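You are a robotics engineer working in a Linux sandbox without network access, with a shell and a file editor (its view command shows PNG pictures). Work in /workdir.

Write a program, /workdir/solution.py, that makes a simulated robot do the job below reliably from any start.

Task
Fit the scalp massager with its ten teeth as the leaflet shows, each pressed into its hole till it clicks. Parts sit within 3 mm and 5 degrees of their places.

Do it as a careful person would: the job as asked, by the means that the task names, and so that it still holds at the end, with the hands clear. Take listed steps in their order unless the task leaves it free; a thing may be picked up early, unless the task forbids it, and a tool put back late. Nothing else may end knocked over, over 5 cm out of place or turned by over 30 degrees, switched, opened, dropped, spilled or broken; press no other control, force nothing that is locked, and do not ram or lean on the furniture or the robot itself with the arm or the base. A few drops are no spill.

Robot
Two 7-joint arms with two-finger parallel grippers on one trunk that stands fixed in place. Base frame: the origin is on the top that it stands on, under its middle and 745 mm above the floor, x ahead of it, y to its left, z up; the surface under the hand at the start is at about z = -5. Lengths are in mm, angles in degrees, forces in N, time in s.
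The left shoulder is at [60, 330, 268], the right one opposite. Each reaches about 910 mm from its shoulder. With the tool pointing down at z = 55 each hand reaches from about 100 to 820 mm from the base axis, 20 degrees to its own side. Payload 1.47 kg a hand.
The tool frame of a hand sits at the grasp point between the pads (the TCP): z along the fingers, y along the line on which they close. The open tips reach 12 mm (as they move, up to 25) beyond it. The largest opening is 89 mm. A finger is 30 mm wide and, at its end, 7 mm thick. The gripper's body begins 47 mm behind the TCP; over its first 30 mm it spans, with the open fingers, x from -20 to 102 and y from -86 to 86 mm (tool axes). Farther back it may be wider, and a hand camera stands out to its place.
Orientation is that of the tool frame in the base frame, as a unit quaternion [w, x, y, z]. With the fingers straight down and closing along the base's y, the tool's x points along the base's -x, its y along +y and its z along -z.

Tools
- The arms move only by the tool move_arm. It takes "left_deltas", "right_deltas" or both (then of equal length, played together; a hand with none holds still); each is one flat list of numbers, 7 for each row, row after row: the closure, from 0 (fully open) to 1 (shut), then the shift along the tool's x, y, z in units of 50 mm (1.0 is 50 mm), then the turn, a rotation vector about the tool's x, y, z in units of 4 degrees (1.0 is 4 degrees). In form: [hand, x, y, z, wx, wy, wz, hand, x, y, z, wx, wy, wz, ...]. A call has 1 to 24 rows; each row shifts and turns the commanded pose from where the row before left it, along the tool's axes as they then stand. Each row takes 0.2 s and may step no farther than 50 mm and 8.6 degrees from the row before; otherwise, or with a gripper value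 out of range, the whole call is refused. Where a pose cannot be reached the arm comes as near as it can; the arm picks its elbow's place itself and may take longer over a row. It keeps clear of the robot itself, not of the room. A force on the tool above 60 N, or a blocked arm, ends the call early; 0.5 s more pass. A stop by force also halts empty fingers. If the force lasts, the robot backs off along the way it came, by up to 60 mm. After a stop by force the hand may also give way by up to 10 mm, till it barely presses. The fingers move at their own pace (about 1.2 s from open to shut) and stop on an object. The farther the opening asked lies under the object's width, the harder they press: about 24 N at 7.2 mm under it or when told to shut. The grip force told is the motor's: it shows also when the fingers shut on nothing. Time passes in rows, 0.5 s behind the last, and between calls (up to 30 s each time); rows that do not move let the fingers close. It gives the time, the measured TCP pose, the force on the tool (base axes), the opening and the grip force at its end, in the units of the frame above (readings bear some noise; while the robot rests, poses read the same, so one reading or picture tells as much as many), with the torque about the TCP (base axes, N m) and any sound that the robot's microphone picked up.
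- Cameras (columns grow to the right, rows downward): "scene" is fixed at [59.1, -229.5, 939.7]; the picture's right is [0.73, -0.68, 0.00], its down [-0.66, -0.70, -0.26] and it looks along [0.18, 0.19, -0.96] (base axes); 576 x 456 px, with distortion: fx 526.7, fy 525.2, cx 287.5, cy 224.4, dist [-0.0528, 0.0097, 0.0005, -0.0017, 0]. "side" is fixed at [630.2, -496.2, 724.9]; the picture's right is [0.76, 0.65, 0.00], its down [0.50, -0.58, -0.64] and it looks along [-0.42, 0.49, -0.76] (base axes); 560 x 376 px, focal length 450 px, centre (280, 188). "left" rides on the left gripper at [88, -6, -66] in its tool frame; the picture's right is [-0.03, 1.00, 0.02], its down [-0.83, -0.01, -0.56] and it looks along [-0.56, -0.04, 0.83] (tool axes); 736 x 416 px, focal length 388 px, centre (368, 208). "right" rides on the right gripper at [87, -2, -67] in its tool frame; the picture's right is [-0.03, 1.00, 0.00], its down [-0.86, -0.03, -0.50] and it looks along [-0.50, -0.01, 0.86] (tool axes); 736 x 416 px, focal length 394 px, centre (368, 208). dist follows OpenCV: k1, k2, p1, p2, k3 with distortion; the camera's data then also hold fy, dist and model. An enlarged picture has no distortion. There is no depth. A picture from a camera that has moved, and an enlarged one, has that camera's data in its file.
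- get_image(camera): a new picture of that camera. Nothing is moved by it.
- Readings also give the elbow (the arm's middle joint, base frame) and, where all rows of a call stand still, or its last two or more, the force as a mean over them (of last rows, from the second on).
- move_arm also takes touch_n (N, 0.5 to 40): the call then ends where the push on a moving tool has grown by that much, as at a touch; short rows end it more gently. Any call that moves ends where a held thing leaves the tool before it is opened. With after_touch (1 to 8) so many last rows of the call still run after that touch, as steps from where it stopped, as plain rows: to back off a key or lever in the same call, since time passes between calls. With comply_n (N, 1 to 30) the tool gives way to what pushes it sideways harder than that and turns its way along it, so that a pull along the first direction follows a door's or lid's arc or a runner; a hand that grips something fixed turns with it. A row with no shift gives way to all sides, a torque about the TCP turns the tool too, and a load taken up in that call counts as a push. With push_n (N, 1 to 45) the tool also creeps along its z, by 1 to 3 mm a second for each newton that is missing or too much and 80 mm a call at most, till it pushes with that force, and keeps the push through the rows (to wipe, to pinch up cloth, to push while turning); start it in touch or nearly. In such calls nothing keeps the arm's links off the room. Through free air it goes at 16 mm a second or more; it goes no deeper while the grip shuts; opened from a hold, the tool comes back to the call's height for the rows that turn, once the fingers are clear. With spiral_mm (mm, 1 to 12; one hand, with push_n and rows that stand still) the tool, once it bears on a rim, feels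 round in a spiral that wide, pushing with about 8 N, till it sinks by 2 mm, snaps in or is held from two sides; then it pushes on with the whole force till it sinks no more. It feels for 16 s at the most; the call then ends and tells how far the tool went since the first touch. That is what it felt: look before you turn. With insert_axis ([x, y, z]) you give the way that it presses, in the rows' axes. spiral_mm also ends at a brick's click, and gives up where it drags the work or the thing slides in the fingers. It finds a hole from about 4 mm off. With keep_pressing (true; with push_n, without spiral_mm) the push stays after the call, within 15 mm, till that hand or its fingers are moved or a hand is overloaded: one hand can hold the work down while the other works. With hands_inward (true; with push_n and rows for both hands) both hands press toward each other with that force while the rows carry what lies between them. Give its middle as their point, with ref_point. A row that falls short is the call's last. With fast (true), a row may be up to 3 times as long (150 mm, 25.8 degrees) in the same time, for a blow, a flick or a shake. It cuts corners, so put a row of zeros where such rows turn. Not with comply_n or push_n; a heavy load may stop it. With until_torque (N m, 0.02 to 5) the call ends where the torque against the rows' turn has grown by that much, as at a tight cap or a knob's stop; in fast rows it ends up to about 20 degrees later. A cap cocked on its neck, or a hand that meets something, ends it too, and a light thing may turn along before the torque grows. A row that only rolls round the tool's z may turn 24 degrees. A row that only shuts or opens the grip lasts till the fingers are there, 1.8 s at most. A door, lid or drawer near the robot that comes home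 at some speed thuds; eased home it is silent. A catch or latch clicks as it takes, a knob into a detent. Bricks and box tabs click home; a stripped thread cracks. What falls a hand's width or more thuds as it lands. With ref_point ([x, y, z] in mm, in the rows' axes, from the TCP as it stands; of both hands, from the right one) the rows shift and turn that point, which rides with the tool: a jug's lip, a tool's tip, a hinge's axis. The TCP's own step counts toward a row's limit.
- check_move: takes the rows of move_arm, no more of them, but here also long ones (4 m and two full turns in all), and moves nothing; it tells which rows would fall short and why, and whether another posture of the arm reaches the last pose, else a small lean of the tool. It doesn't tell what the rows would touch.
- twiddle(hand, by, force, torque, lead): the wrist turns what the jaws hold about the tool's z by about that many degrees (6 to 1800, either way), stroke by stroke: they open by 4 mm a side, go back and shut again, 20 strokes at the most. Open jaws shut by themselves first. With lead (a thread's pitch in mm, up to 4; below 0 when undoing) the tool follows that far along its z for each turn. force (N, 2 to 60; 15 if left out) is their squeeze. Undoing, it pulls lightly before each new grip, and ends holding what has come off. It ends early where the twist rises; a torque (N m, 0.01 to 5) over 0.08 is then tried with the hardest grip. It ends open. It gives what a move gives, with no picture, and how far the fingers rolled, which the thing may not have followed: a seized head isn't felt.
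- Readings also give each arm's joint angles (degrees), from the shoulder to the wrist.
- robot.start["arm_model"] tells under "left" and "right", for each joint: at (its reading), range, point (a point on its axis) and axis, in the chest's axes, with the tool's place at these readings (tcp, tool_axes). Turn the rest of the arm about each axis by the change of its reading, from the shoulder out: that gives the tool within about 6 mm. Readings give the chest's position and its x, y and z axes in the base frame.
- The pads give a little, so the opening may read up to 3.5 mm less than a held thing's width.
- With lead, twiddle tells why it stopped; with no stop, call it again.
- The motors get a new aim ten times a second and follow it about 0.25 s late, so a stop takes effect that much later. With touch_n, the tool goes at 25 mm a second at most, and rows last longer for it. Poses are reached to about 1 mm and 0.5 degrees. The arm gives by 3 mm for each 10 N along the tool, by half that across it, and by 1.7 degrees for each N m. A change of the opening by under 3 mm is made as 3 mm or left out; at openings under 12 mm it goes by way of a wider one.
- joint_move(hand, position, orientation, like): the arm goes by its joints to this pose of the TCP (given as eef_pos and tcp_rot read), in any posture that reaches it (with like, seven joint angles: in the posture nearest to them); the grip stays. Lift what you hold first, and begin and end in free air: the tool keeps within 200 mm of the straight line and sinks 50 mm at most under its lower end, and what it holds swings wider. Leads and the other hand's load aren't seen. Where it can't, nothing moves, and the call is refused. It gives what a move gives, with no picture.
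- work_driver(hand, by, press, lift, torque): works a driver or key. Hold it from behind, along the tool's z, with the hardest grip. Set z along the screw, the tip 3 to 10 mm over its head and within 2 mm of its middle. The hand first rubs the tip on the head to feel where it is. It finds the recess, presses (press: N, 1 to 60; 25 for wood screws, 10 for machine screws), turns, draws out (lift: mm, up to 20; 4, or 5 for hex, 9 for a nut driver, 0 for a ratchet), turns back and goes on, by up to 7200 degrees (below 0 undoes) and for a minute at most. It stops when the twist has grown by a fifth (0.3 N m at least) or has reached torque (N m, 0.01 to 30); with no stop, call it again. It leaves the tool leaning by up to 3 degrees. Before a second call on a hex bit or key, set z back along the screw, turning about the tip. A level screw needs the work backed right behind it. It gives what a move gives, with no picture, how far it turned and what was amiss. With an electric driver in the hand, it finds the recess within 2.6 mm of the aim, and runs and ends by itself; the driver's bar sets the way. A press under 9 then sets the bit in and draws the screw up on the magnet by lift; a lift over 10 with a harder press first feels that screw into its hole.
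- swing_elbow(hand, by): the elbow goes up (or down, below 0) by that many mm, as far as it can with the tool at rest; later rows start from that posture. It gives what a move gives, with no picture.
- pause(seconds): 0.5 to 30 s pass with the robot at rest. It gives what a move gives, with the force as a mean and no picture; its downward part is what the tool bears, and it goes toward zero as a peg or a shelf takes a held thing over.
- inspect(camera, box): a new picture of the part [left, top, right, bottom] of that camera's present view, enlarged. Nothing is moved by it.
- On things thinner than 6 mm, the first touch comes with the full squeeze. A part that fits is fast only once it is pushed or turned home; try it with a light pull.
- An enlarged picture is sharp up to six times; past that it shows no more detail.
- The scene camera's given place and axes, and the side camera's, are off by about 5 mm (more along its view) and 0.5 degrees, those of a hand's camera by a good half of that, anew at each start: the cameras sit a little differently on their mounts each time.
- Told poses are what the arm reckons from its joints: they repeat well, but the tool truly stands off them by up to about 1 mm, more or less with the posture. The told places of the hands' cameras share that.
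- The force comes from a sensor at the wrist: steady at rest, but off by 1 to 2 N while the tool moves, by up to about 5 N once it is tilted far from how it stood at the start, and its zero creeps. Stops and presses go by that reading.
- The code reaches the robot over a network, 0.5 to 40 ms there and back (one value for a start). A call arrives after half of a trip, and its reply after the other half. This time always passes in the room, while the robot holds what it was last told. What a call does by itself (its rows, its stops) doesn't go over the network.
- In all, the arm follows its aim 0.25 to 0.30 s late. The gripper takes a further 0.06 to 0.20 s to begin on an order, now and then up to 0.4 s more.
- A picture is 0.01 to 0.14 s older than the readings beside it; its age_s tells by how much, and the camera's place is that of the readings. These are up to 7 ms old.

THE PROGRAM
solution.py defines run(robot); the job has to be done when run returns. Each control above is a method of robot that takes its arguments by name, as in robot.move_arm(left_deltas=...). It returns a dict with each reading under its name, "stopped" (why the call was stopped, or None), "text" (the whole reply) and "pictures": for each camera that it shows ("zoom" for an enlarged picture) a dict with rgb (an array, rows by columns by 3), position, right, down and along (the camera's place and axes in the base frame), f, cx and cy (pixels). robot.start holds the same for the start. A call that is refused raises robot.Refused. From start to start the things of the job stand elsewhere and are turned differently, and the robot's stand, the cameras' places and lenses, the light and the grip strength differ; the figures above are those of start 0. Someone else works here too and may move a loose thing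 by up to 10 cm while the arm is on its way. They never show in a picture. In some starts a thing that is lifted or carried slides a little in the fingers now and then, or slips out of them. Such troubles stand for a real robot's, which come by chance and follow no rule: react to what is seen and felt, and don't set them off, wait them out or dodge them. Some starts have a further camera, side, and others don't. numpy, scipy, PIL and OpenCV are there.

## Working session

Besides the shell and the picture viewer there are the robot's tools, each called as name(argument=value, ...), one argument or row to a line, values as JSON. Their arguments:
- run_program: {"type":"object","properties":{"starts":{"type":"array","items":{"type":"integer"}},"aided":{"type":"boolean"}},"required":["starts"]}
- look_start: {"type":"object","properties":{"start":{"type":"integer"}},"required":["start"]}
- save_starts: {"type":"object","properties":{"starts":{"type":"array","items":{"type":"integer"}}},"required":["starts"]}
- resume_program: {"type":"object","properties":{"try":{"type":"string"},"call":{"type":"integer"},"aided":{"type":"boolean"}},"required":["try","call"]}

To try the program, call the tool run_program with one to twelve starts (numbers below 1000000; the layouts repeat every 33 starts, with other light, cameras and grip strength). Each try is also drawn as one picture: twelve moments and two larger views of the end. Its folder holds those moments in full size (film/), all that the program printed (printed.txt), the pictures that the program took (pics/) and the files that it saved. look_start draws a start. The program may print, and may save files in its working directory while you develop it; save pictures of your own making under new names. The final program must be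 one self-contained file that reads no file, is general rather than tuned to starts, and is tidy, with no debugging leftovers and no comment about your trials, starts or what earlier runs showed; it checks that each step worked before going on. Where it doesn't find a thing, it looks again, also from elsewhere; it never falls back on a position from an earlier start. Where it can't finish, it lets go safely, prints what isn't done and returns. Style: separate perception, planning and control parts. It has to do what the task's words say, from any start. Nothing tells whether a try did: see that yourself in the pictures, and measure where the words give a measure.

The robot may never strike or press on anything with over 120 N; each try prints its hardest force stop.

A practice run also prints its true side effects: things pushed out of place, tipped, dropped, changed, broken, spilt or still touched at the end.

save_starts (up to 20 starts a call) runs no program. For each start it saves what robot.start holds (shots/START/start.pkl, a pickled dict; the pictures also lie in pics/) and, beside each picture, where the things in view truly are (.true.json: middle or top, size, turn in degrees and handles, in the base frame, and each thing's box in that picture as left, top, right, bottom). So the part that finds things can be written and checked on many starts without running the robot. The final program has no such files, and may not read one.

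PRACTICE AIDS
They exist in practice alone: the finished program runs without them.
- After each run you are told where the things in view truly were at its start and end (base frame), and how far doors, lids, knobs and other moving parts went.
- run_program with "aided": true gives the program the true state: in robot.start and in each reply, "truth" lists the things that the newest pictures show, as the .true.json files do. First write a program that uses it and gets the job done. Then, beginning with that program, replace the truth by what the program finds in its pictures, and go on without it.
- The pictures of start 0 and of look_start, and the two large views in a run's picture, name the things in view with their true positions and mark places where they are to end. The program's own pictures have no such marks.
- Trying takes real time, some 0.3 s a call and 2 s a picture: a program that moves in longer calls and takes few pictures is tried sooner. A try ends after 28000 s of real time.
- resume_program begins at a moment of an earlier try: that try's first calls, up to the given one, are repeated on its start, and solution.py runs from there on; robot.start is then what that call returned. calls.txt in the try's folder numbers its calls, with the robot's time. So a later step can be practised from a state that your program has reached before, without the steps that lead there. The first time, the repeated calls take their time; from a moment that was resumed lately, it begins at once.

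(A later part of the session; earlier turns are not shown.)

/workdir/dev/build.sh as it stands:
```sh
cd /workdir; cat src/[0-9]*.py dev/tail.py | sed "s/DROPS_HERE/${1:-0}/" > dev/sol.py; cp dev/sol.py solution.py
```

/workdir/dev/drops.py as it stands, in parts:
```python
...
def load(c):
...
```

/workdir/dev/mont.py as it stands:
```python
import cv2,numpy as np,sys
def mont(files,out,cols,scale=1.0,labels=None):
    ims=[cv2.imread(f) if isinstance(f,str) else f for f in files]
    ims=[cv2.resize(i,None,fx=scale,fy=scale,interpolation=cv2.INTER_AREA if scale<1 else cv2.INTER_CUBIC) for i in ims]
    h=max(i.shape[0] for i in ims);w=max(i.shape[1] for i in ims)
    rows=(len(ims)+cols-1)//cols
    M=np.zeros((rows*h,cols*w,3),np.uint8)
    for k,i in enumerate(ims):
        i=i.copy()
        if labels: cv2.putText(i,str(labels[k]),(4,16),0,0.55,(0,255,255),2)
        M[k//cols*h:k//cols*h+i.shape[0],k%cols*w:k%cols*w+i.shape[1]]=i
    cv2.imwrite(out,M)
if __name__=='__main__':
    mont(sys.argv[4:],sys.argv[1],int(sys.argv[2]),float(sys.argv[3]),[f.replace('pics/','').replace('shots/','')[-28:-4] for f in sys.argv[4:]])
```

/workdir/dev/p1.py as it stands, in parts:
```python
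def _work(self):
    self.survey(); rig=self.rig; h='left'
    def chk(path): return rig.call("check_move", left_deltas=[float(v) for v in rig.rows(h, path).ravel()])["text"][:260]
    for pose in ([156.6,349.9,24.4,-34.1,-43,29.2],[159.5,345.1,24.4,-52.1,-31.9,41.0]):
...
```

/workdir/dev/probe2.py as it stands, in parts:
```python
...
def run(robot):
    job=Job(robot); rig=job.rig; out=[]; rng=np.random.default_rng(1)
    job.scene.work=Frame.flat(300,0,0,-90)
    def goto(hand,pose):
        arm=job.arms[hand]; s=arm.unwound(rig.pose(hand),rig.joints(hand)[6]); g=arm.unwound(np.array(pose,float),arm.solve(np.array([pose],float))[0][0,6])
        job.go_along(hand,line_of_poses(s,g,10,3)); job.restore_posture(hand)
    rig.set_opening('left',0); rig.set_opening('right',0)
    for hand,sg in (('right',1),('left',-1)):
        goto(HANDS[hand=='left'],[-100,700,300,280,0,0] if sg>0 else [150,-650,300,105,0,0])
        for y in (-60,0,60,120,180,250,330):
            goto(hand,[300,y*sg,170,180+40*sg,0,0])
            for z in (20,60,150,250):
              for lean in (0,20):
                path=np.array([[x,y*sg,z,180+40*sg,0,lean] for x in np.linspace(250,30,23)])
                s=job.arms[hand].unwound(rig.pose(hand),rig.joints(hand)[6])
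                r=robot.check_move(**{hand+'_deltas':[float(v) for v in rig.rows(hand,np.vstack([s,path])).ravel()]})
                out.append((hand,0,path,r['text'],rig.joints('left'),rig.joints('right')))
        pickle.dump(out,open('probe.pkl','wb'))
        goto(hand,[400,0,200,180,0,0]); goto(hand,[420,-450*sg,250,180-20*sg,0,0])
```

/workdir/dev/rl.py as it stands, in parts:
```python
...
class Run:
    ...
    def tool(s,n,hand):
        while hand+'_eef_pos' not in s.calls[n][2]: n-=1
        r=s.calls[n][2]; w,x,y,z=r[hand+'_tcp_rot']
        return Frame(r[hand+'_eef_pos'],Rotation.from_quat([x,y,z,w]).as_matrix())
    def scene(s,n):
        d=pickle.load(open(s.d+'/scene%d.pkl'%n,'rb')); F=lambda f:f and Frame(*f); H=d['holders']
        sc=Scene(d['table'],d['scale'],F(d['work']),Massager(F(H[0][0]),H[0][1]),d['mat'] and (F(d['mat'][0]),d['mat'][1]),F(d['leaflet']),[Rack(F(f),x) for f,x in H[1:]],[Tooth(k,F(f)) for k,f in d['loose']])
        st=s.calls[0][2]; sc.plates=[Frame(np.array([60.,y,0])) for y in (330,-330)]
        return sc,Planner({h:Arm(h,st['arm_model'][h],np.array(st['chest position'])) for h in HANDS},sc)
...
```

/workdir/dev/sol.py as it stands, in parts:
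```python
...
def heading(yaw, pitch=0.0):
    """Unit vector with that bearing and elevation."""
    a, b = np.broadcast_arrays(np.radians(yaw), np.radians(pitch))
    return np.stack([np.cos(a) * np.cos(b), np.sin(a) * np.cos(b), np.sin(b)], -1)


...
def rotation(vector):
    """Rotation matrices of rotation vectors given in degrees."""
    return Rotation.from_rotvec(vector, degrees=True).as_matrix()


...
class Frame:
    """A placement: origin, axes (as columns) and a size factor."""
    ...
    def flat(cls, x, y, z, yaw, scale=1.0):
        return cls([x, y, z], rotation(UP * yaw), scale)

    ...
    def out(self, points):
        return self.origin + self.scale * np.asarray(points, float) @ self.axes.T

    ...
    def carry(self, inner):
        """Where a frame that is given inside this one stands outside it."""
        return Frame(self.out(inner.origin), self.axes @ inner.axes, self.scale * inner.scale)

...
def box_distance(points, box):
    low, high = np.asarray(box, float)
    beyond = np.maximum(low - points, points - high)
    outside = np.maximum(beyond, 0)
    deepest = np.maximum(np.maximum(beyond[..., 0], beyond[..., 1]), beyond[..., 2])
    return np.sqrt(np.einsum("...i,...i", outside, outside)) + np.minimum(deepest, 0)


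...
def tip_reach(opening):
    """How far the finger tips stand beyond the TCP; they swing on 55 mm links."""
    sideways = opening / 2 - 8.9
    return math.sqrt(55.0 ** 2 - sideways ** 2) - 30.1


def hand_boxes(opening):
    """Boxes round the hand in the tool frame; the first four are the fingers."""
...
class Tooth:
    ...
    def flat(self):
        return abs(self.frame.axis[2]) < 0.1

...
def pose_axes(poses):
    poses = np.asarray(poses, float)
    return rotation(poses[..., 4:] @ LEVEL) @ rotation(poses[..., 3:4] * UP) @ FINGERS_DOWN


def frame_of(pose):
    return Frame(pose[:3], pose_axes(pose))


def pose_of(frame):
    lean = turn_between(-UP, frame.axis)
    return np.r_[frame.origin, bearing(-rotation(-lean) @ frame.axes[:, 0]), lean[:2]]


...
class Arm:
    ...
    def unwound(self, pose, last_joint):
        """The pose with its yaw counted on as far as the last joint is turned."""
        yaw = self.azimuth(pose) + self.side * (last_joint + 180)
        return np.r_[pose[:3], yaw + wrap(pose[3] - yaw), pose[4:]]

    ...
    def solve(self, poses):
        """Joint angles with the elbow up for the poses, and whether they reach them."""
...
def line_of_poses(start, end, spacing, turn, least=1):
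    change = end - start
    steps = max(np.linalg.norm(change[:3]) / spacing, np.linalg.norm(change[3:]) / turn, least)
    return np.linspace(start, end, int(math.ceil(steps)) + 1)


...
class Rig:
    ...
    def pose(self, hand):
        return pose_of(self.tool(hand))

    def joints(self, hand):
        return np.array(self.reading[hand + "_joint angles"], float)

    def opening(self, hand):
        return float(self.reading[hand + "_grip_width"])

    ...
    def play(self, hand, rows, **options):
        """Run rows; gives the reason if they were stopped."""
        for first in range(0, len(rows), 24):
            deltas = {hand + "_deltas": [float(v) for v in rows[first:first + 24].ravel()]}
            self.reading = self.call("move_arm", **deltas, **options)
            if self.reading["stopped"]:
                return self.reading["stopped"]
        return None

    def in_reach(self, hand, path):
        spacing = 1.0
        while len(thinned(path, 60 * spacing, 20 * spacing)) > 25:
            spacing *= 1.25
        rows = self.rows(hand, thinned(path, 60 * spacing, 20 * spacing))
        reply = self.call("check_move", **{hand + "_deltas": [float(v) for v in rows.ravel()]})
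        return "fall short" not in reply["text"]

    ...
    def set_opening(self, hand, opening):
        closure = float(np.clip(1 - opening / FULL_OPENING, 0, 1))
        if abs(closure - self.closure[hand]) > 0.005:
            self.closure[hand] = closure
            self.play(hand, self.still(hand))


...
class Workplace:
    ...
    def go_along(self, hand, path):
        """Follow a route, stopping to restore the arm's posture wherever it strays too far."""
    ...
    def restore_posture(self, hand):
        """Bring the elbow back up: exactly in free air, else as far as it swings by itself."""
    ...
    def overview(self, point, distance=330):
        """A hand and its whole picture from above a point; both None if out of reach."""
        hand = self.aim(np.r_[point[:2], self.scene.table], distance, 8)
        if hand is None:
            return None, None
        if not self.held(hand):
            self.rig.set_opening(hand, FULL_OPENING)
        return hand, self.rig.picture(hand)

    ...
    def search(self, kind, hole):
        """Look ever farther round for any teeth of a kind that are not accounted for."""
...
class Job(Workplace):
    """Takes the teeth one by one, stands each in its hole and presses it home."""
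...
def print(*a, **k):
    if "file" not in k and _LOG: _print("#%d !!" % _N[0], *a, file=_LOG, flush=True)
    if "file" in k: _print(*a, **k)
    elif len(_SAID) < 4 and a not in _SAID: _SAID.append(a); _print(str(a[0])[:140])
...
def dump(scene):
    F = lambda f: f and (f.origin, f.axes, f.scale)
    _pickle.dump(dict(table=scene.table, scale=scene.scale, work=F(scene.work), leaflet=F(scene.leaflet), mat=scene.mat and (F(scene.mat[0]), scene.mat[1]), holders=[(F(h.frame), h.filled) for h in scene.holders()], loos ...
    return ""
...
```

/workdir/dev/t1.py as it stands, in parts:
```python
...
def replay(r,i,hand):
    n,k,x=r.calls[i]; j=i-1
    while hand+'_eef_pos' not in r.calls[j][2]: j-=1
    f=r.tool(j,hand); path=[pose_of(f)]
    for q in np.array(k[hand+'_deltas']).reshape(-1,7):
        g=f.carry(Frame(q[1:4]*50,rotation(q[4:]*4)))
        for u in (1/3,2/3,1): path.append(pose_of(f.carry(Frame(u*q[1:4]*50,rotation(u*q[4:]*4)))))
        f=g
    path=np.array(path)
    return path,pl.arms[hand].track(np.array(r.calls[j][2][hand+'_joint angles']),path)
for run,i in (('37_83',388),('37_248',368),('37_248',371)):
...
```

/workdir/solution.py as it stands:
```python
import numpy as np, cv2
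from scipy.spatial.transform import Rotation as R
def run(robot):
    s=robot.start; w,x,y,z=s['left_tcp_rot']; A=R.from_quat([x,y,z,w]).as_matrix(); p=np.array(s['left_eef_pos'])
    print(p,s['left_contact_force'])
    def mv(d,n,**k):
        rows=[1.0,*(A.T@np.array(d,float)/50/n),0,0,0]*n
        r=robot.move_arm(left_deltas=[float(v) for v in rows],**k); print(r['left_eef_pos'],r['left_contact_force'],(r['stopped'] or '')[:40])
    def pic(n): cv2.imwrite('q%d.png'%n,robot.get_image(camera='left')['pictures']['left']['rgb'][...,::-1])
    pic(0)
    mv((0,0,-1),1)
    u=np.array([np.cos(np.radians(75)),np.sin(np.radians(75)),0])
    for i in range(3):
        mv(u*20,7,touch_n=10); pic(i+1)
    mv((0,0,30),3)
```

```bash
cd /workdir/dev; cat > t2.py <<'E'
from rl import *
import glob,re
np.set_printoptions(precision=1,suppress=True,linewidth=220)
r=Run('35_248'); sc,pl=r.scene(240)
def gaps(pose):
    f=frame_of(pose); c=f.out(pl.HAND_GUARDS[:,:3]); g=pl.guards
    return cdist(c,g[:,:3])-g[:,3]-pl.HAND_GUARDS[:,3:]
for run in ('37_248','37_149','37_116','37_83'):
    r=Run(run); seen=set()
    for i,(n,k,x) in enumerate(r.calls):
        h='left' if 'left_deltas' in k else 'right'
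        if n=='move_arm' and ('out of reach' in x['text'] or 'blocked' in str(x['stopped'])):
            p=pose_of(r.tool(i,h)); print(run,i,'MOVE',h,len(k[h+'_deltas'])//7,p,np.array(x[h+'_joint angles']),gaps(p).min(1),x[h+'_grip_width'],[l[l.find('can:')+4:][:120] for l in x['text'].split('\n') if 'out of reach' in l])
        if n=='check_move' and 'fall short' in x['text']:
            rows=np.array(k[h+'_deltas']).reshape(-1,7); m=re.search(r'row ([\d, ]+) \(row (\d+): (.*?); short by ([\d.]+)',x['text']); first=int(m[2])
            f=r.tool(i,h)
            for q in rows[:first]: f=f.carry(Frame(q[1:4]*50,rotation(q[4:]*4)))
            p=pose_of(f); key=tuple((p/3).round())
            if key in seen: continue
            seen.add(key)
            print(run,i,h,'%d/%d'%(first,len(rows)),p,gaps(p).min(1),'op%d'%(89*(1-rows[0,0])),m[3][-22:],m[4],'ALT' if 'another' in x['text'] else '',pl.arms[h].solve(p[None])[0][0].round())
E
python t2.py; cat probe2.py | head -60
```

```text
37_248 152 left 14/14 [159.3 352.3  22.4 -15.4 -50.1  13.8] [ 9.3 45.5 10.1 51.6 91.4 18.4] op0  meet the robot's body 26.0 ALT [-51.   4.  -0. 165.  21.  62.  95.]
37_248 157 left 17/19 [164.3 368.2  66.3 -18.4 -48.2  13.4] [  5.2  54.7  30.3  72.6 107.2  44. ] op0  meet the robot's body 29.0 ALT [-53.  -8.  -0. 164.  17.  72.  96.]
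37_248 158 left 6/6 [159.3 352.3  22.4 164.6 -50.1  13.8] [  9.3  10.1  45.5  29.1  91.4 102.5] op0  meet the robot's body 27.0 ALT [-51.   4.  -0. 165.  21.  62. -85.]
37_248 163 left 18/20 [161.4 375.3  69.2 170.6 -47.2  13.1] [  5.1  34.   55.   52.2 110.2 119.8] op0  meet the robot's body 33.0 ALT [-55.  -9.  -0. 164.  15.  73. -75.]
37_248 164 left 12/12 [166.3 345.8  22.4 -37.4 -41.3  31.6] [ 12.9  59.3  19.5  64.5 108.9  43.6] op0  meet the robot's body 31.0 ALT [-35.   7.  -0. 161.  15.  64.  94.]
37_248 170 MOVE left 5 [169.7 345.6  53.1 -37.1 -41.4  31.3] [-34.9  -0.7  -0.8 161.1  14.3  70.8  96. ] [  5.1  57.   29.9  72.8 114.6  48.7] 0.0 [" row 2 (row 2: the arm would meet the robot's body; short by 9.0 mm and 0.0 degrees)"]
37_248 183 left 16/20 [ 107.9  421.4   87.3 -154.1  -42.8   11.5] [  5.   37.7  67.3  60.3 115.7 119.1] op0  meet the robot's body 25.0 ALT [-70. -16.  -0. 163.   4.  77. -46.]
37_248 196 MOVE left 4 [160.  349.4  33.5 164.8 -49.9  13.5] [-70.2   0.3  18.8 166.2  20.3  64.2 -84.1] [  4.3  11.2  41.2  28.6  89.  102.6] 0.0 [" row 1 (row 1: the arm would meet the robot's body; short by 5.0 mm and 0.0 degrees)"]
37_248 198 left 1/3 [168.9 350.9  63.5 164.8 -49.9  13.5] [  5.2  29.6  46.2  42.7  98.5 115.9] op0  meet the robot's body 31.0 ALT [-51.  -7.  -0. 165.  20.  72. -81.]
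37_248 200 left 1/6 [168.6 350.9  83.5 164.8 -49.9  13.5] [  5.2  28.5  47.7  42.3 102.4 121. ] op0  meet the robot's body 51.0 ALT [-51. -12.  -0. 165.  19.  77. -79.]
37_248 213 left 14/14 [162.1 350.   22.5  67.5 -37.   15.3] [11.7  4.4 46.  46.7 76.5  5.2] op0  meet the robot's body 11.0  [ -42.  -10.   -0.  173.   20.   55. -171.]
37_248 217 left 6/19 [167.1 352.2  91.4 164.9 -50.1  13.5] [  5.2  28.2  48.6  42.9 102.4 121.4] op0  meet the robot's body 58.0  [-52. -14.  -0. 165.  18.  79. -79.]
37_248 218 left 6/21 [168.1 353.1  60.4 165.  -50.2  13.5] [  5.2  28.9  46.8  44.1  99.4 115.3] op0  meet the robot's body 28.0  [-51.  -6.  -0. 165.  19.  71. -81.]
37_248 230 MOVE left 1 [156.3 350.8  24.7 -56.  -28.9  43.5] [-28.6   7.3   2.8 159.7   6.5  65.1  92.7] [  3.2  58.1  15.   60.9 112.9  63.7] 0.0 [" row 1 (row 1: the arm would meet the robot's body; short by 6.0 mm and 0.0 degrees)"]
37_248 246 left 19/19 [163.  349.7  21.9  72.1 -38.1  12.3] [13.1  1.5 46.3 44.  73.1  7.1] op0  meet the robot's body 16.0  [ -44.  -10.   -0.  174.   21.   55. -171.]
37_248 261 MOVE left 1 [156.9 350.5  25.1 -57.9 -27.4  44.3] [-26.    7.1   1.6 159.5   6.2  65.3  92.4] [  3.3  58.8  15.6  61.5 113.8  65.5] 0.0 [" row 1 (row 1: the arm would meet the robot's body; short by 5.0 mm and 0.0 degrees)"]
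37_248 277 left 19/19 [163.1 349.5  21.9  70.1 -37.6  13.6] [13.   2.9 46.6 45.3 74.7  6.7] op0  meet the robot's body 16.0  [ -43.  -10.   -0.  173.   21.   55. -171.]
37_248 292 MOVE left 1 [157.4 351.2  26.4 -60.1 -26.3  45.1] [-23.9   7.1   0.3 159.2   5.7  65.7  91.4] [  3.2  59.5  16.5  62.2 115.3  68.4] 0.0 [" row 1 (row 1: the arm would meet the robot's body; short by 4.0 mm and 0.0 degrees)"]
37_248 296 left 8/8 [159.2 349.1  22.7 -19.6 -49.   17.5] [ 8.3 46.   9.9 52.  92.7 20.9] op0  meet the robot's body 31.0 ALT [-48.   4.  -0. 165.  20.  62.  95.]
37_248 303 left 13/13 [159.2 349.1  22.7 160.4 -49.   17.5] [  8.3   9.9  46.   30.4  92.7 101.9] op0  meet the robot's body 31.0 ALT [-48.   4.  -0. 165.  20.  62. -85.]
37_248 337 left 18/18 [159.4 339.5  25.5 -59.6 -19.7  33.6] [ 5.2 52.2  3.3 49.5 89.5 49.3] op0  meet the robot's body 29.0  [-19.  -8.  -0. 170.   8.  57.  94.]
37_248 368 MOVE right 9 [  95.8 -130.1  345.4  124.7  -11.3   -6.3] [ 83.1 -44.3   3.1 132.9  -5.  102.1 139.9] [161.9 190.5 222.3 236.2 284.2 209.5] 9.1 []
37_248 435 left 3/11 [179.9 312.2 268.9 -88.5  17.8  14.9] [ 51.6 116.   80.5 122.4 181.4 139.3] op89  meet the robot's body 4.0 ALT [ 28. -56.   0. 151.  -9. 107. 118.]
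37_149 174 MOVE left 4 [164.5 358.6  40.9 -24.9 -47.1  21.9] [-89.6   2.   43.1 162.3  14.8  67.2  96.9] [  6.7  54.5  23.5  66.8 108.5  40.3] 0.0 [" row 2 (row 2: the arm would meet the robot's body; short by 5.0 mm and 0.0 degrees)"]
37_149 176 left 1/14 [166.1 359.   90.9 -24.9 -47.1  21.9] [  4.9  57.4  32.6  76.3 116.6  46.2] op0  meet the robot's body 50.0 ALT [-47. -10.  -0. 162.  15.  79.  99.]
37_149 192 left 22/22 [160.1 361.5  24.8  78.5 -39.2   8. ] [12.1  3.  47.  45.9 74.4  7.3] op0  meet the robot's body 11.0  [ -51.  -11.   -0.  174.   21.   56. -170.]
37_149 238 MOVE left 3 [171.5 351.7  60.5  82.7 -49.8   6.2] [ -13.   -14.   -45.5  168.8   13.3   66.9 -161.2] [ 9.   8.6 58.2 54.7 89.5 30.6] 23.6 [" row 1 (row 1: the arm would meet the robot's body; short by 8.0 mm and 0.0 degrees)"]
37_149 254 MOVE left 3 [171.8 351.3  59.7  83.1 -49.6   6.3] [ -51.7   -9.8   -3.1  168.2   22.2   69.4 -168.5] [ 9.3  8.4 58.3 54.4 89.3 31.2] 23.6 [" row 1 (row 1: the arm would meet the robot's body; short by 8.0 mm and 0.0 degrees)"]
37_149 279 MOVE left 5 [167.3 355.4  62.   74.9 -38.5  10.3] [ -45.   -22.4   -3.5  173.    17.2   66.7 -165.1] [ 5.3 11.8 55.6 57.9 83.3 20. ] 24.0 [" row 1 (row 1: the arm would meet the robot's body; short by 6.0 mm and 0.0 degrees)"]
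37_149 287 left 7/9 [164.4 364.3 101.4  88.7 -50.    1.1] [ 9.3 13.7 64.6 58.5 91.7 30.5] op24  meet the robot's body 5.0 ALT [ -63.  -21.   -0.  168.   20.   81. -166.]
37_149 289 left 11/12 [164.4 364.3  61.4  88.7 -50.    1.1] [ 5.6  8.4 56.1 54.6 89.1 28. ] op24  meet the robot's body 44.0 ALT [ -62.  -10.   -0.  168.   22.   70. -170.]
37_149 291 left 7/20 [167.3 355.4 101.9  74.9 -38.6  10.2] [ 8.9 15.9 63.2 60.1 86.  22.4] op24  meet the robot's body 4.0 ALT [ -49.  -32.   -0.  171.   16.   79. -163.]
37_149 292 left 6/21 [167.3 355.4  61.9  74.9 -38.6  10.2] [ 5.3 11.7 55.6 57.9 83.4 19.9] op24  meet the robot's body 43.0 ALT [ -48.  -22.   -0.  173.   18.   67. -166.]
37_149 293 left 7/8 [166.9 355.7  62.4  74.7 -38.6  10.5] [ 4.9 12.1 55.6 58.2 83.8 20.1] op24  meet the robot's body 42.0  [ -48.  -22.   -0.  173.   18.   67. -166.]
37_149 295 left 10/11 [167.5 355.9  72.4  74.7 -38.6  10.5] [ 4.9 16.4 58.9 58.6 84.3 22.6] op24  meet the robot's body 33.0  [ -48.  -25.   -0.  172.   18.   70. -165.]
37_149 296 left 10/12 [166.9 355.7 102.4  74.7 -38.6  10.5] [ 8.7 16.1 63.1 60.4 86.5 22.5] op24  meet the robot's body 4.0  [ -49.  -32.   -0.  171.   16.   79. -163.]
37_149 299 left 6/8 [165.  360.9 102.5  81.7 -39.6   5.7] [ 8.7 12.6 62.  57.  82.  22.9] op24  meet the robot's body 4.0  [ -55.  -34.   -0.  172.   17.   79. -162.]
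37_149 301 left 10/11 [165.  360.9  62.5  81.7 -39.6   5.7] [ 4.9  9.2 54.8 54.9 79.3 20.6] op24  meet the robot's body 44.0  [ -53.  -24.   -0.  174.   19.   67. -165.]
37_149 305 left 7/8 [165.6 360.8  62.5  74.7 -38.6  10.5] [ 4.9 14.6 56.2 60.6 86.4 19.7] op24  meet the robot's body 42.0 ALT [ -49.  -21.   -0.  172.   17.   67. -167.]
37_149 308 left 10/12 [165.6 360.8 102.5  74.7 -38.6  10.5] [ 8.7 18.5 63.6 62.7 89.1 21.9] op24  meet the robot's body 4.0 ALT [ -50.  -31.   -0.  170.   16.   79. -164.]
37_149 434 MOVE left 1 [153.3 363.6  27.  144.9 -42.7  29.7] [-18.9   6.2 -22.3 161.   13.8  65.5 -89.1] [  3.6  14.8  55.5  48.6 109.8  97.5] 0.0 [" row 1 (row 1: the arm would meet the robot's body; short by 4.0 mm and 0.0 degrees)"]
37_116 19 left 6/6 [  91.4 -122.4  179.1  -15.    -0.    -0. ] [127.9 160.8  95.9 123.2 152.5 158.8] op88 uld meet the other arm 11.0  [  86.    0.    0.  125.   -0.   55. -109.]
37_116 20 left 6/7 [  99.2 -117.5  176.9  -13.9   -0.4    0.6] [133.3 167.1 101.9 130.  157.4 160.6] op88 uld meet the other arm 5.0  [  85.   -1.   -0.  127.    1.   54. -110.]
37_116 163 left 22/22 [160.6 352.3  24.3  69.  -37.3  14.3] [10.1  3.8 45.1 46.3 76.   4.3] op0  meet the robot's body 3.0 ALT [ -44.  -10.   -0.  173.   19.   56. -171.]
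37_116 175 MOVE left 5 [166.3 353.7  55.   68.9 -37.7  14.7] [ -41.7  -18.3   -2.9  171.7   16.4   65.2 -167.2] [ 4.6 12.8 53.6 58.4 87.4 16.2] 16.7 [" row 2 (row 2: the arm would meet the robot's body; short by 9.0 mm and 0.0 degrees)"]
37_116 176 left 1/6 [166.3 353.7 115.   68.9 -37.7  14.7] [11.9 20.7 63.8 66.  93.5 23.8] op17  meet the robot's body 26.0 ALT [ -46.  -33.   -0.  169.   15.   82. -164.]
37_116 185 left 5/7 [168.1 351.8  92.1  69.1 -37.4  14.3] [ 6.1 19.1 63.8 61.8 88.7 20.9] op24  meet the robot's body 13.0  [ -45.  -29.   -0.  171.   16.   76. -165.]
37_116 187 left 9/10 [168.1 351.8  62.1  69.1 -37.4  14.3] [ 4.9 14.6 56.1 60.5 87.5 19.6] op24  meet the robot's body 42.0  [ -44.  -21.   -0.  172.   17.   67. -167.]
37_116 189 left 6/14 [166.3 353.7  55.   68.9 -37.7  14.7] [ 4.6 12.8 53.6 58.4 87.4 16.2] op24  meet the robot's body 6.0  [ -44.  -18.   -0.  172.   17.   65. -168.]
37_116 196 left 7/14 [167.8 353.9 112.3  69.  -37.3  14.3] [12.2 21.1 64.7 66.2 93.1 23.9] op17  meet the robot's body 53.0 ALT [ -45.  -33.   -0.  169.   15.   81. -164.]
37_116 209 MOVE left 1 [152.5 352.5  23.6 -54.3 -30.7  41.9] [-54.3   7.5  25.  160.6   3.7  64.1  94.6] [  1.1  55.2  11.2  57.2 109.   61. ] 0.0 [" row 1 (row 1: the arm would meet the robot's body; short by 8.0 mm and 0.0 degrees)"]
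37_116 237 left 7/7 [164.3 351.2  24.1  75.3 -38.7  10.2] [13.5  0.8 47.4 43.8 72.3  9.2] op0  meet the robot's body 14.0  [ -46.  -11.   -0.  174.   22.   55. -170.]
37_116 258 MOVE left 5 [167.6 351.2  56.4  68.4 -37.2  14.9] [ -40.   -19.5   -3.5  172.1   16.3   65.3 -166.5] [ 5.1 12.7 54.3 58.5 86.9 17.2] 23.5 [" row 1 (row 1: the arm would meet the robot's body; short by 3.0 mm and 0.0 degrees)"]
37_116 259 left 1/5 [167.6 351.2 106.4  68.4 -37.2  14.9] [ 9.3 19.2 63.5 63.8 90.9 22.4] op24  meet the robot's body 9.0 ALT [ -44.  -32.   -0.  170.   15.   80. -164.]
37_116 261 left 1/7 [167.6 351.2 116.4  68.4 -37.2  14.9] [13.1 20.6 64.5 66.1 93.1 24.8] op24  meet the robot's body 17.0 ALT [ -45.  -34.   -0.  169.   15.   83. -163.]
37_116 346 MOVE left 1 [151.2 354.9  22.8 -17.2 -49.8  15.6] [-28.    4.6 -23.5 165.1  20.1  62.8  92.7] [ 2.8 42.3  4.9 48.  90.5 22.3] 0.0 [" row 1 (row 1: the arm would meet the robot's body; short by 7.0 mm and 0.0 degrees)"]
37_83 130 left 6/6 [156.3 352.9  22.8 166.9 -50.6  11.8] [ 6.9  7.1 42.2 25.7 88.1 99.6] op0  meet the robot's body 27.0 ALT [-54.   4.  -0. 166.  21.  62. -85.]
37_83 136 left 14/14 [156.3 352.9  22.8 -13.1 -50.6  11.8] [ 6.9 42.2  7.1 48.4 88.1 15.4] op0  meet the robot's body 27.0 ALT [-54.   4.  -0. 166.  21.  62.  95.]
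37_83 142 left 12/12 [157.5 345.1  25.6 -35.1 -31.9  22.4] [ 5.1 44.1  1.1 45.3 77.8 25.6] op0  meet the robot's body 31.0  [-35. -11.  -0. 173.  15.  56.  97.]
37_83 148 left 6/6 [158.2 352.4  22.8 166.9 -50.6  11.8] [  8.4   8.6  43.3  26.5  89.  101.3] op0  meet the robot's body 23.0 ALT [-53.   4.  -0. 166.  21.  62. -85.]
37_83 154 left 20/20 [158.2 352.4  22.8 -13.1 -50.6  11.8] [ 8.4 43.3  8.6 49.6 89.  15.2] op0  meet the robot's body 24.0 ALT [-53.   4.  -0. 166.  21.  62.  95.]
37_83 416 right 14/19 [ 165.3  297.9  275.1 -107.7    9.1   28.6] [ 43.9 110.5  89.8 128.4 190.7 141.2] op0 uld meet the other arm 7.0  [70. 33.  0. 68. 30. 81. -8.]
37_83 417 right 15/21 [ 165.3  297.9  355.1 -107.7    9.1   28.6] [100.2 162.6 157.8 190.6 254.8 199.2] op0 uld meet the other arm 4.0  [69. 37.  0. 50. 30. 95. -1.]
37_83 418 right 16/16 [ 163.6  298.7   17.1 -107.7    9.1   28.6] [18.1 60.3  2.1 44.5 81.6 68.2] op0  meet the robot's body 14.0  [ 72.  49.   0.  83.  38.  54. -25.]
37_83 422 right 14/19 [165.2 298.1 275.1  72.3   9.1  28.6] [ 43.8  89.7 110.4 128.6 190.6 139.9] op0 uld meet the other arm 5.0  [ 70.  33.   0.  68.  30.  81. 172.]
37_83 423 right 15/21 [165.2 298.1 355.1  72.3   9.1  28.6] [100.1 157.8 162.5 190.8 254.7 198.1] op0 uld meet the other arm 5.0  [ 69.  37.   0.  49.  30.  95. 179.]
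37_83 424 right 16/16 [163.6 298.7  17.1  72.3   9.1  28.6] [18.1  2.1 60.3 43.6 81.6 71.5] op0  meet the robot's body 12.0  [ 72.  49.   0.  83.  38.  54. 155.]
37_83 468 MOVE right 3 [178.2 359.6  50.9 -21.3  14.4  37.2] [  59.1   61.6   18.1   61.6   27.6   61.6 -104.7] [ 17.3  65.8  35.1  78.4 110.6  23.2] 48.4 [" row 2 (row 2: the arm would meet the robot's body; short by 4.0 mm and 0.0 degrees)"]
37_83 477 right 11/13 [176.9 359.7  88.4 -21.2  14.4  37.3] [ 14.8  74.4  44.2  84.1 114.8  26.9] op48  meet the robot's body 13.0 ALT [  69.   57.    0.   61.   43.   69. -109.]

import pickle
def note(*a): pass
def run(robot):
    job=Job(robot); rig=job.rig; out=[]; rng=np.random.default_rng(1)
    job.scene.work=Frame.flat(300,0,0,-90)
    def goto(hand,pose):
        arm=job.arms[hand]; s=arm.unwound(rig.pose(hand),rig.joints(hand)[6]); g=arm.unwound(np.array(pose,float),arm.solve(np.array([pose],float))[0][0,6])
        job.go_along(hand,line_of_poses(s,g,10,3)); job.restore_posture(hand)
    rig.set_opening('left',0); rig.set_opening('right',0)
    for hand,sg in (('right',1),('left',-1)):
        goto(HANDS[hand=='left'],[-100,700,300,280,0,0] if sg>0 else [150,-650,300,105,0,0])
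        for y in (-60,0,60,120,180,250,330):
            goto(hand,[300,y*sg,170,180+40*sg,0,0])
            for z in (20,60,150,250):
              for lean in (0,20):
                path=np.array([[x,y*sg,z,180+40*sg,0,lean] for x in np.linspace(250,30,23)])
                s=job.arms[hand].unwound(rig.pose(hand),rig.joints(hand)[6])
                r=robot.check_move(**{hand+'_deltas':[float(v) for v in rig.rows(hand,np.vstack([s,path])).ravel()]})
                out.append((hand,0,path,r['text'],rig.joints('left'),rig.joints('right')))
        pickle.dump(out,open('probe.pkl','wb'))
        goto(hand,[400,0,200,180,0,0]); goto(hand,[420,-450*sg,250,180-20*sg,0,0])
```

```bash
cd /workdir/dev; cat mkprobe.py; cat > probe3.py <<'E'

import pickle, re
def note(*a): pass
def run(robot):
    job=Job(robot); rig=job.rig; out=[]; rng=np.random.default_rng(1)
    job.scene.work=Frame.flat(300,0,0,-90)
    def goto(hand,pose):
        arm=job.arms[hand]; s=arm.unwound(rig.pose(hand),rig.joints(hand)[6]); g=arm.unwound(np.array(pose,float),arm.solve(np.array([pose],float))[0][0,6])
        job.go_along(hand,line_of_poses(s,g,10,3)); job.restore_posture(hand)
    def first(hand,path):
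        arm=job.arms[hand]; s=arm.unwound(rig.pose(hand),rig.joints(hand)[6]); g=arm.unwound(path[0],arm.solve(path[:1])[0][0,6])
        t=robot.check_move(**{hand+'_deltas':[float(v) for v in rig.rows(hand,np.vstack([np.linspace(s,g,4),path[1:]])).ravel()]})['text']
        m=re.search(r'\(row (\d+): (.*?); short',t)
        return (int(m[1])-3,m[2]) if m else (None,'')
    for hand,side,count,home in (('left',1,110,[330,330,150,180,0,0]),('right',1,110,[300,230,170,220,0,0]),('right',-1,50,[330,-330,150,180,0,0])):
        if (hand,side)==('right',1): goto('left',[-100,700,300,280,0,0])
        goto(hand,home); arm=job.arms[hand]
        for op in (0,24,48):
            rig.set_opening(hand,op); n=0
            while n<count:
                az=rng.uniform(-100,60)*side; z=rng.choice([rng.uniform(12,40),rng.uniform(12,130),rng.uniform(12,200)]); lean=rng.uniform(0,60); d=az+rng.uniform(-110,110)
                lv=lean*heading(d+90); yaw=rng.uniform(0,360)
                ray=lambda rs:np.array([np.r_[np.array([60,330*side])+r*heading(az)[:2],z,yaw,lv[:2]] for r in rs])
                rs=np.linspace(250,70,22); path=ray(rs); J,ok=arm.solve(path[[0,8,14]])
                if not ok.all() or np.abs(J[:,6]).max()>165 or np.ptp(J[:,6])>90 or J[:,3].max()>176 or J[:,5].min()<5: continue
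                n+=1
                i,why=first(hand,path)
                if i is None or i<1 or 'body' not in why: continue
                fine=ray(np.r_[250,np.linspace(rs[i-1],rs[i],21)]); j,why=first(hand,fine)
                if j is None or j<2: continue
                out.append((hand,side,rig.opening(hand),(fine[j]+fine[j-1])/2,az,rig.joints('left')))
            pickle.dump(out,open('probe.pkl','wb'))
    print(len(out))
E
cat ../src/*.py probe3.py > ../solution.py
```

```text
import sys,pickle,os
d=pickle.load(open(sys.argv[1],'rb'))
st=pickle.load(open(os.path.dirname(sys.argv[1])+'/calls.pkl','rb'))[0][0][2]
s=open('/workdir/dev/sol.py').read()+'''
_D,_MODEL=_pickle.loads(%r)
def _survey(self):
    for c,p in self.rig.robot.start["pictures"].items(): self.rig.view(c,p,True)
    F=lambda f:f and Frame(*f); d=_D; H=d['holders']; sc=self.scene
    sc.table,sc.scale,sc.work,sc.massager,sc.mat,sc.leaflet=d['table'],d['scale'],F(d['work']),Massager(F(H[0][0]),H[0][1]),d['mat'] and (F(d['mat'][0]),d['mat'][1]),F(d['leaflet'])
    sc.racks,sc.loose=[Rack(F(f),x) for f,x in H[1:]],[Tooth(k,F(f)) for k,f in d['loose']]
    self.clicked=set(H[0][1])
Job.survey=_survey
_spyinit=_Spy.__init__
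def _spyinit2(s,r):
    _spyinit(s,r)
    s.start={**r.pause(seconds=0.5),"arm_model":_MODEL,"pictures":{c:r.get_image(camera=c)["pictures"][c] for c in ("left","right","scene")}}
_Spy.__init__=_spyinit2
'''%pickle.dumps((d,st['arm_model']))+open(sys.argv[2]).read()
open('/workdir/solution.py','w').write(s)
```

run_program(
  starts=[0],
  aided=true,
)

```text
start 0: the program ran to its end; ended at 74 s after 1477 calls; force stops 0; side effects: none; picture: runs/039_start0/film.png
truly, at the start (base frame, mm): long wooden tooth middle [328.0, -315.0, 33.0], turned 98.0 degrees; medium wooden tooth middle [231.0, -302.0, 29.0], turned -104.0 degrees; short wooden tooth middle [192.0, 67.0, 0.0], turned 173.0 degrees; medium wooden tooth middle [317.0, 120.0, 29.0], turned -27.0 degrees; long wooden tooth middle [268.0, 116.0, 33.0], turned -114.0 degrees; long wooden tooth middle [298.0, -352.0, 33.0], turned 164.0 degrees; medium wooden tooth middle [296.0, 78.0, 29.0], turned 138.0 degrees; short wooden tooth middle [373.0, 80.0, 0.0], turned -172.0 degrees; medium wooden tooth middle [280.0, -308.0, 29.0], turned -13.0 degrees; long wooden tooth middle [250.0, -345.0, 33.0], turned -121.0 degrees; leaflet middle [541.0, -190.0, 121.0], turned -99.0 degrees; tooth rack middle [270.0, 96.0, 4.0], turned -85.0 degrees; wooden massager back middle [311.0, -116.0, 7.0], turned -91.0 degrees; tooth rack middle [277.0, -328.0, 4.0], turned -98.0 degrees; green rubber mat middle [311.0, -117.0, -3.0], turned -91.0 degrees; muslin middle [270.0, 385.0, 16.0], its own corners [[353.0, 337.0, -5.0], [319.0, 447.0, -4.0], [216.0, 433.0, -5.0], [246.0, 257.0, -5.0]], 21% lying open
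truly, at the end (base frame, mm): long wooden tooth middle [328.0, -315.0, 33.0], turned 98.0 degrees; medium wooden tooth middle [231.0, -302.0, 29.0], turned -104.0 degrees; short wooden tooth middle [192.0, 67.0, 0.0], turned 173.0 degrees; medium wooden tooth middle [317.0, 120.0, 29.0], turned -27.0 degrees; long wooden tooth middle [268.0, 116.0, 33.0], turned -114.0 degrees; long wooden tooth middle [298.0, -352.0, 33.0], turned 164.0 degrees; medium wooden tooth middle [296.0, 78.0, 29.0], turned 138.0 degrees; short wooden tooth middle [373.0, 80.0, 0.0], turned -172.0 degrees; medium wooden tooth middle [280.0, -308.0, 29.0], turned -13.0 degrees; long wooden tooth middle [250.0, -345.0, 33.0], turned -121.0 degrees; tooth rack middle [277.0, -328.0, 4.0], turned -98.0 degrees; leaflet middle [541.0, -190.0, 121.0], turned -99.0 degrees; green rubber mat middle [311.0, -117.0, -3.0], turned -91.0 degrees; wooden massager back middle [311.0, -116.0, 7.0], turned -91.0 degrees; orange rice basket middle [61.0, 525.0, 16.0], turned -85.0 degrees; small steel beaker middle [141.0, 495.0, 20.0], turned -39.0 degrees
492
```

```bash
cd /workdir/dev; cp ../runs/039_start0/probe.pkl probe3.pkl; cat > t2.py <<'E'
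from rl import *
from scipy.optimize import least_squares
np.set_printoptions(precision=1,suppress=True,linewidth=220)
r=Run('35_248'); sc,pl=r.scene(240)
D=pickle.load(open('probe3.pkl','rb'))
P=np.array([d[3] for d in D]); OP=np.array([d[2] for d in D]); side=np.array([d[1] for d in D]); own=np.array([(d[0]=='left')==(d[1]>0) for d in D]); AZ=np.array([d[4] for d in D])
O=P[:,:3]-np.c_[60+0*side,330*side,0*side]; A=pose_axes(P); TIP=np.array([tip_reach(o) for o in OP])
def G(H,C):
    c=np.einsum('nij,nkj->nki',A,H[...,:3])+O[:,None]
    return np.linalg.norm(c[:,:,None]-C[None,None,:,:3],axis=-1)-H[...,3:]-C[:,3]
g=G(np.tile(pl.HAND_GUARDS,(len(D),1,1)),np.array(pl.COLUMN_GUARDS,float))
m=g.min((1,2)); k=g.reshape(len(D),-1).argmin(1)
for op in np.unique(OP.round(-1)):
    for o in (True,False):
        s=(OP.round(-1)==op)&(own==o); print(op,o,s.sum(),np.percentile(m[s],[0,5,25,50,75,95,100]))
for kk in np.unique(k): s=k==kk; print(kk//4,kk%4,s.sum(),np.percentile(m[s],[0,25,50,75,100]))
# boxes
import itertools
def boxgap(C):
    out=[]
    for o,a,op in zip(O,A,OP):
        loc=(C[:,:3]-o)@a
        out.append([ (box_distance(loc,b)-C[:,3]).min() for b in hand_boxes(op)])
    return np.array(out)
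b=boxgap(np.array(pl.COLUMN_GUARDS,float)); 
for kk in np.unique(b.argmin(1)): s=b.argmin(1)==kk; print('box',kk,s.sum(),np.percentile(b.min(1)[s],[0,5,25,50,75,95,100]))
E
python t2.py
```

```text
0.0 True 113 [-7.8 -4.3 -1.7 -0.3  1.9  7.7 31.7]
0.0 False 55 [ -9.9  -6.6  -3.8  -0.7   2.4  50.  139.1]
20.0 True 105 [ -4.7   0.6   3.7   7.1  10.   12.8 154.3]
20.0 False 54 [-9.8 -5.6  0.6  3.5  7.4 11.6 13.8]
50.0 True 108 [-7.5 -2.   3.7 10.9 15.2 19.3 23.7]
50.0 False 57 [ -8.7  -4.6   2.7   8.5  14.5  21.2 153.2]
0 1 203 [ -7.8   0.4   4.1  10.3 154.3]
0 2 43 [ -5.7   1.7   7.1  12.3 153.2]
0 3 6 [ 9.6 11.9 12.7 19.4 30. ]
1 1 49 [-4.3  0.8  6.1 11.5 24.1]
1 2 8 [ -5.4  -3.1   3.9   9.  139.1]
1 3 10 [-0.1  4.1  8.5 10.1 12.2]
2 1 54 [-5.5 -0.1  6.1 10.  23.6]
2 2 14 [-6.6 -1.   5.8 10.2 16.4]
2 3 13 [ 2.9  7.5 11.  14.2 31.7]
3 1 14 [-5.5 -0.5  0.2  1.4  2.7]
3 2 18 [ -9.9  -6.   -3.4   2.7 138.2]
3 3 3 [ 3.   9.7 16.4 17.5 18.6]
5 1 11 [-4.  -1.1  0.3  3.2  3.8]
5 2 37 [-6.5 -2.4  0.1  3.  13.1]
5 3 9 [ -7.5   0.5   2.7  19.3 138.4]
box 0 94 [  0.7   3.7   5.1   7.1  10.5  13.4 154.2]
box 1 69 [ 0.5  2.9  5.1  6.4  9.1 13.2 31.4]
box 2 6 [ 5.9  6.2  7.4  9.  11.  12.2 12.5]
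box 3 4 [ 7.2  7.6  9.4 10.7 11.3 11.3 11.3]
box 4 124 [-7.6 -3.9 -0.6  4.6  8.1 13.2 32.1]
box 5 57 [-4.2 -2.9  2.7  4.5  7.2  9.9 11.1]
box 6 65 [-12.1  -8.9  -2.7   1.9  10.5  27.9 140.9]
box 8 73 [-19.2 -15.3 -11.1  -7.4   0.2   8.5 124.2]
```

```bash
cd /workdir/dev; sh build.sh; cat > t3.py <<'E'
from rl import *
from scipy.optimize import least_squares
np.set_printoptions(precision=1,suppress=True,linewidth=220)
D=pickle.load(open('probe3.pkl','rb'))
P=np.array([d[3] for d in D]); OP=np.array([d[2] for d in D]); side=np.array([d[1] for d in D]); own=np.array([(d[0]=='left')==(d[1]>0) for d in D])
O=P[:,:3]-np.c_[60+0*side,330*side,0*side]; A=pose_axes(P); N=len(D)
def hand(h):
    # pairs: (y0, dy/opening, z, r) x2 ; singles (x,z,r) x3
    out=[]
    for y0,k,z,r in h[:8].reshape(2,4):
        for s in (1,-1): out.append(np.c_[0*OP,s*(y0+k/50*OP),z+0*OP,r+0*OP])
    for x,z,r in h[8:].reshape(-1,3): out.append(np.tile([x,0,z,r],(N,1)))
    return np.stack(out,1)
def G(H,C):
    c=np.einsum('nij,nkj->nki',A,H[...,:3])+O[:,None]
    return np.linalg.norm(c[:,:,None]-C[None,None,:,:3],axis=-1)-H[...,3:]-C[:,3]
def cols(c): c=c.reshape(-1,3); return np.c_[c[:,0],0*c[:,0],c[:,1:]]
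h0=np.array([4,22,7,25, 33,10,-52,29, -22,-100,45, 0,-170,50, 84,-79,28.]); c0=np.array([-6,21,49,16,68,60,8,137,56,0,200,55.])
x0=np.r_[h0,c0]
f=lambda x:G(hand(x[:17]),cols(x[17:])).min((1,2))
keep=f(x0)<40
best=None
rng=np.random.default_rng(0)
for t in range(25):
    r=least_squares(lambda x:np.r_[f(x)[keep],0.05*(x-x0)],x0+rng.normal(0,4,len(x0))*(t>0),loss='soft_l1',f_scale=1.5)
    if best is None or r.cost<best.cost: best=r
x=best.x; print(best.cost,x[:8].reshape(2,4),x[8:17].reshape(-1,3),x[17:].reshape(-1,3),sep='\n')
g=G(hand(x[:17]),cols(x[17:])); m=g.min((1,2)); k=g.reshape(N,-1).argmin(1)
print(np.percentile(m[keep],[0,1,5,25,50,75,95,99,100]))
for kk in np.unique(k): s=(k==kk)&keep; s.any() and print(kk//4,kk%4,s.sum(),np.percentile(m[s],[0,10,50,90,100]))
for op in np.unique(OP.round(-1)):
    s=(OP.round(-1)==op)&keep; print(op,s.sum(),np.percentile(m[s],[0,5,25,50,75,95,100]))
E
python t3.py
```

```text
1203.7587764077657
[[ -0.   22.9   9.7  27.7]
 [ 35.1  17.5 -50.5  27.2]]
[[ -23.7  -89.2   40.4]
 [  -2.1 -169.9   45.3]
 [  87.7  -82.6   29.1]]
[[-11.9  15.2  48.1]
 [ 16.7  63.7  58.8]
 [  8.7 139.3  53.8]
 [ -4.4 211.4  60.6]]
[-12.5  -7.1  -5.1  -1.8  -0.1   1.8   5.2  13.2  25.3]
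0 0 1 [-1.3 -1.3 -1.3 -1.3 -1.3]
0 1 111 [-7.2 -3.   0.2  3.   8.1]
0 2 24 [-5.1 -2.7 -0.   4.6  5.3]
0 3 2 [-4.7 -2.   8.6 19.3 22. ]
1 1 111 [-7.8 -3.1 -0.3  2.3  5.3]
1 2 22 [-3.8 -2.9 -0.9  3.2  4.4]
1 3 5 [ 0.1  0.4  2.1  8.7 12.5]
2 1 34 [-3.8 -2.7  0.7  3.9 12.5]
2 2 7 [-4.1 -2.9  0.6  3.   5.2]
2 3 11 [-11.4  -7.9  -1.4   2.1   3.9]
3 1 42 [-5.4 -3.3  0.1  2.9  6.1]
3 2 14 [-4.9 -2.3  0.3  3.4  4.4]
3 3 12 [-6.7 -6.  -1.5  4.8 23. ]
4 1 22 [-7.1 -5.1 -0.4  2.7 25.3]
4 2 8 [-4.7 -3.7 -0.6  4.   5.7]
4 3 6 [-3.8  0.2  7.4 19.3 21.5]
6 1 8 [-2.3 -0.9  0.8  3.5  4.5]
6 2 36 [-6.9 -4.8 -0.4  6.  12. ]
6 3 11 [-12.5  -6.9  -1.9   6.9  11.3]
0.0 165 [-7.2 -4.4 -2.1 -0.4  1.6  5.3 23. ]
20.0 158 [-7.9 -5.2 -1.7  0.2  2.3  4.1 17.2]
50.0 164 [-12.5  -5.2  -1.7   0.2   1.6   6.   25.3]
```

```bash
cd /workdir/dev; cat > t4.py <<'E'
exec(open('t3.py').read().split('def hand(h)')[0])
TIP=np.array([tip_reach(o) for o in OP])
def hand(h):
    out=[]
    for x,y0,k,z,r in h[:15].reshape(3,5):
        for s in (1,-1): out.append(np.c_[x+0*OP,s*(y0+k/50*OP),z+0*OP,r+0*OP])
    for q in h[15:].reshape(-1,4): out.append(np.tile(q,(N,1)))
    return np.stack(out,1)
def G(H,C):
    c=np.einsum('nij,nkj->nki',A,H[...,:3])+O[:,None]
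    return np.linalg.norm(c[:,:,None]-C[None,None,:,:3],axis=-1)-H[...,3:]-C[:,3]
h0=np.array([0,0,23,10,27, 0,35,17,-50,27, 0,15,20,-20,27, -22,0,-90,40, 0,0,-170,45, 87,0,-82,29.]); c0=np.array([-6,0,21,49,16,0,64,59,8,0,139,54,0,0,205,57.])
x0=np.r_[h0,c0]; n=len(h0)
f=lambda x:G(hand(x[:n]),x[n:].reshape(-1,4)).min((1,2))
keep=(f(x0)<40)&(P[:,2]<130)&(side>0)
best=None
rng=np.random.default_rng(0)
for t in range(25):
    r=least_squares(lambda x:np.r_[f(x)[keep],0.03*(x-x0)],x0+rng.normal(0,5,len(x0))*(t>0),loss='soft_l1',f_scale=1.0,max_nfev=60)
    if best is None or r.cost<best.cost: best=r
x=best.x; print(best.cost,x[:15].reshape(-1,5),x[15:n].reshape(-1,4),x[n:].reshape(-1,4),sep='\n')
g=G(hand(x[:n]),x[n:].reshape(-1,4)); m=g.min((1,2)); k=g.reshape(N,-1).argmin(1)
print(np.percentile(m[keep],[0,1,5,25,50,75,95,99,100]))
s=(side<0)&(P[:,2]<130)&(m<40); print('right col',np.percentile(m[s],[0,1,5,25,50,75,95,99,100]))
for kk in np.unique(k): s=(k==kk)&keep; s.any() and print(kk//4,kk%4,s.sum(),np.percentile(m[s],[0,10,50,90,100]))
for o in (0,1): s=keep&(own==o); print('own',o,np.percentile(m[s],[0,10,50,90,100]))
E
python t4.py
```

```text
453.2772792555102
[[ -5.2  -0.3  25.1  16.8  22.4]
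 [  0.4  41.   17.5 -47.   24.3]
 [  0.9  -0.   23.8   9.2  29. ]]
[[ -21.1   -2.5  -91.3   46.3]
 [  -1.    -7.8 -168.1   39.3]
 [  85.4   -0.1  -82.4   33.8]]
[[ -3.5   5.2  14.6  47.8]
 [ 15.6   0.8  61.9  57.5]
 [  5.8   5.2 136.7  54.6]
 [  2.9   1.8 191.6  54.7]]
[-8.9 -5.6 -3.9 -1.4 -0.1  1.6  4.   9.2 24.5]
right col [-9.3 -9.  -5.3 -2.4 -0.6  1.4  3.4  4.4  6.5]
0 1 25 [-5.2 -1.7  1.4  4.   7.9]
0 2 3 [-1.5 -1.1  0.6  1.   1. ]
1 1 26 [-4.  -2.  -0.7  3.1  3.9]
1 2 4 [-2.3 -2.1 -1.3  2.6  4. ]
2 1 26 [-4.1 -1.8  0.2  4.5 11.5]
2 2 6 [-2.  -1.3  0.   2.1  2.2]
2 3 4 [-3.3 -2.9 -1.7 -1.1 -1. ]
3 1 35 [-5.7 -2.6 -0.5  2.   2.6]
3 2 10 [-2.5 -0.5  0.7  3.2  6.3]
3 3 3 [-0.2 -0.1  0.5  0.7  0.8]
4 1 55 [-5.4 -2.6  0.1  2.7  8. ]
4 2 5 [-0.6 -0.4  0.9  3.3  4.1]
5 1 49 [-8.9 -2.5 -0.4  2.4  3.5]
5 2 4 [-1.2 -1.1 -0.6  0.3  0.7]
6 1 16 [-6.  -4.5  0.4  2.8 24.5]
6 2 12 [-4.  -3.3 -0.3  2.8  4. ]
6 3 1 [0. 0. 0. 0. 0.]
8 1 9 [-2.4 -1.6  0.2  3.7  3.9]
8 2 35 [-5.9 -4.  -0.5  5.  10.8]
8 3 5 [-2.4 -1.4  0.2  4.1  4.7]
own 0 [-8.9 -3.7 -0.2  3.2 24.5]
own 1 [-5.4 -2.2  0.   2.8  8.5]
```

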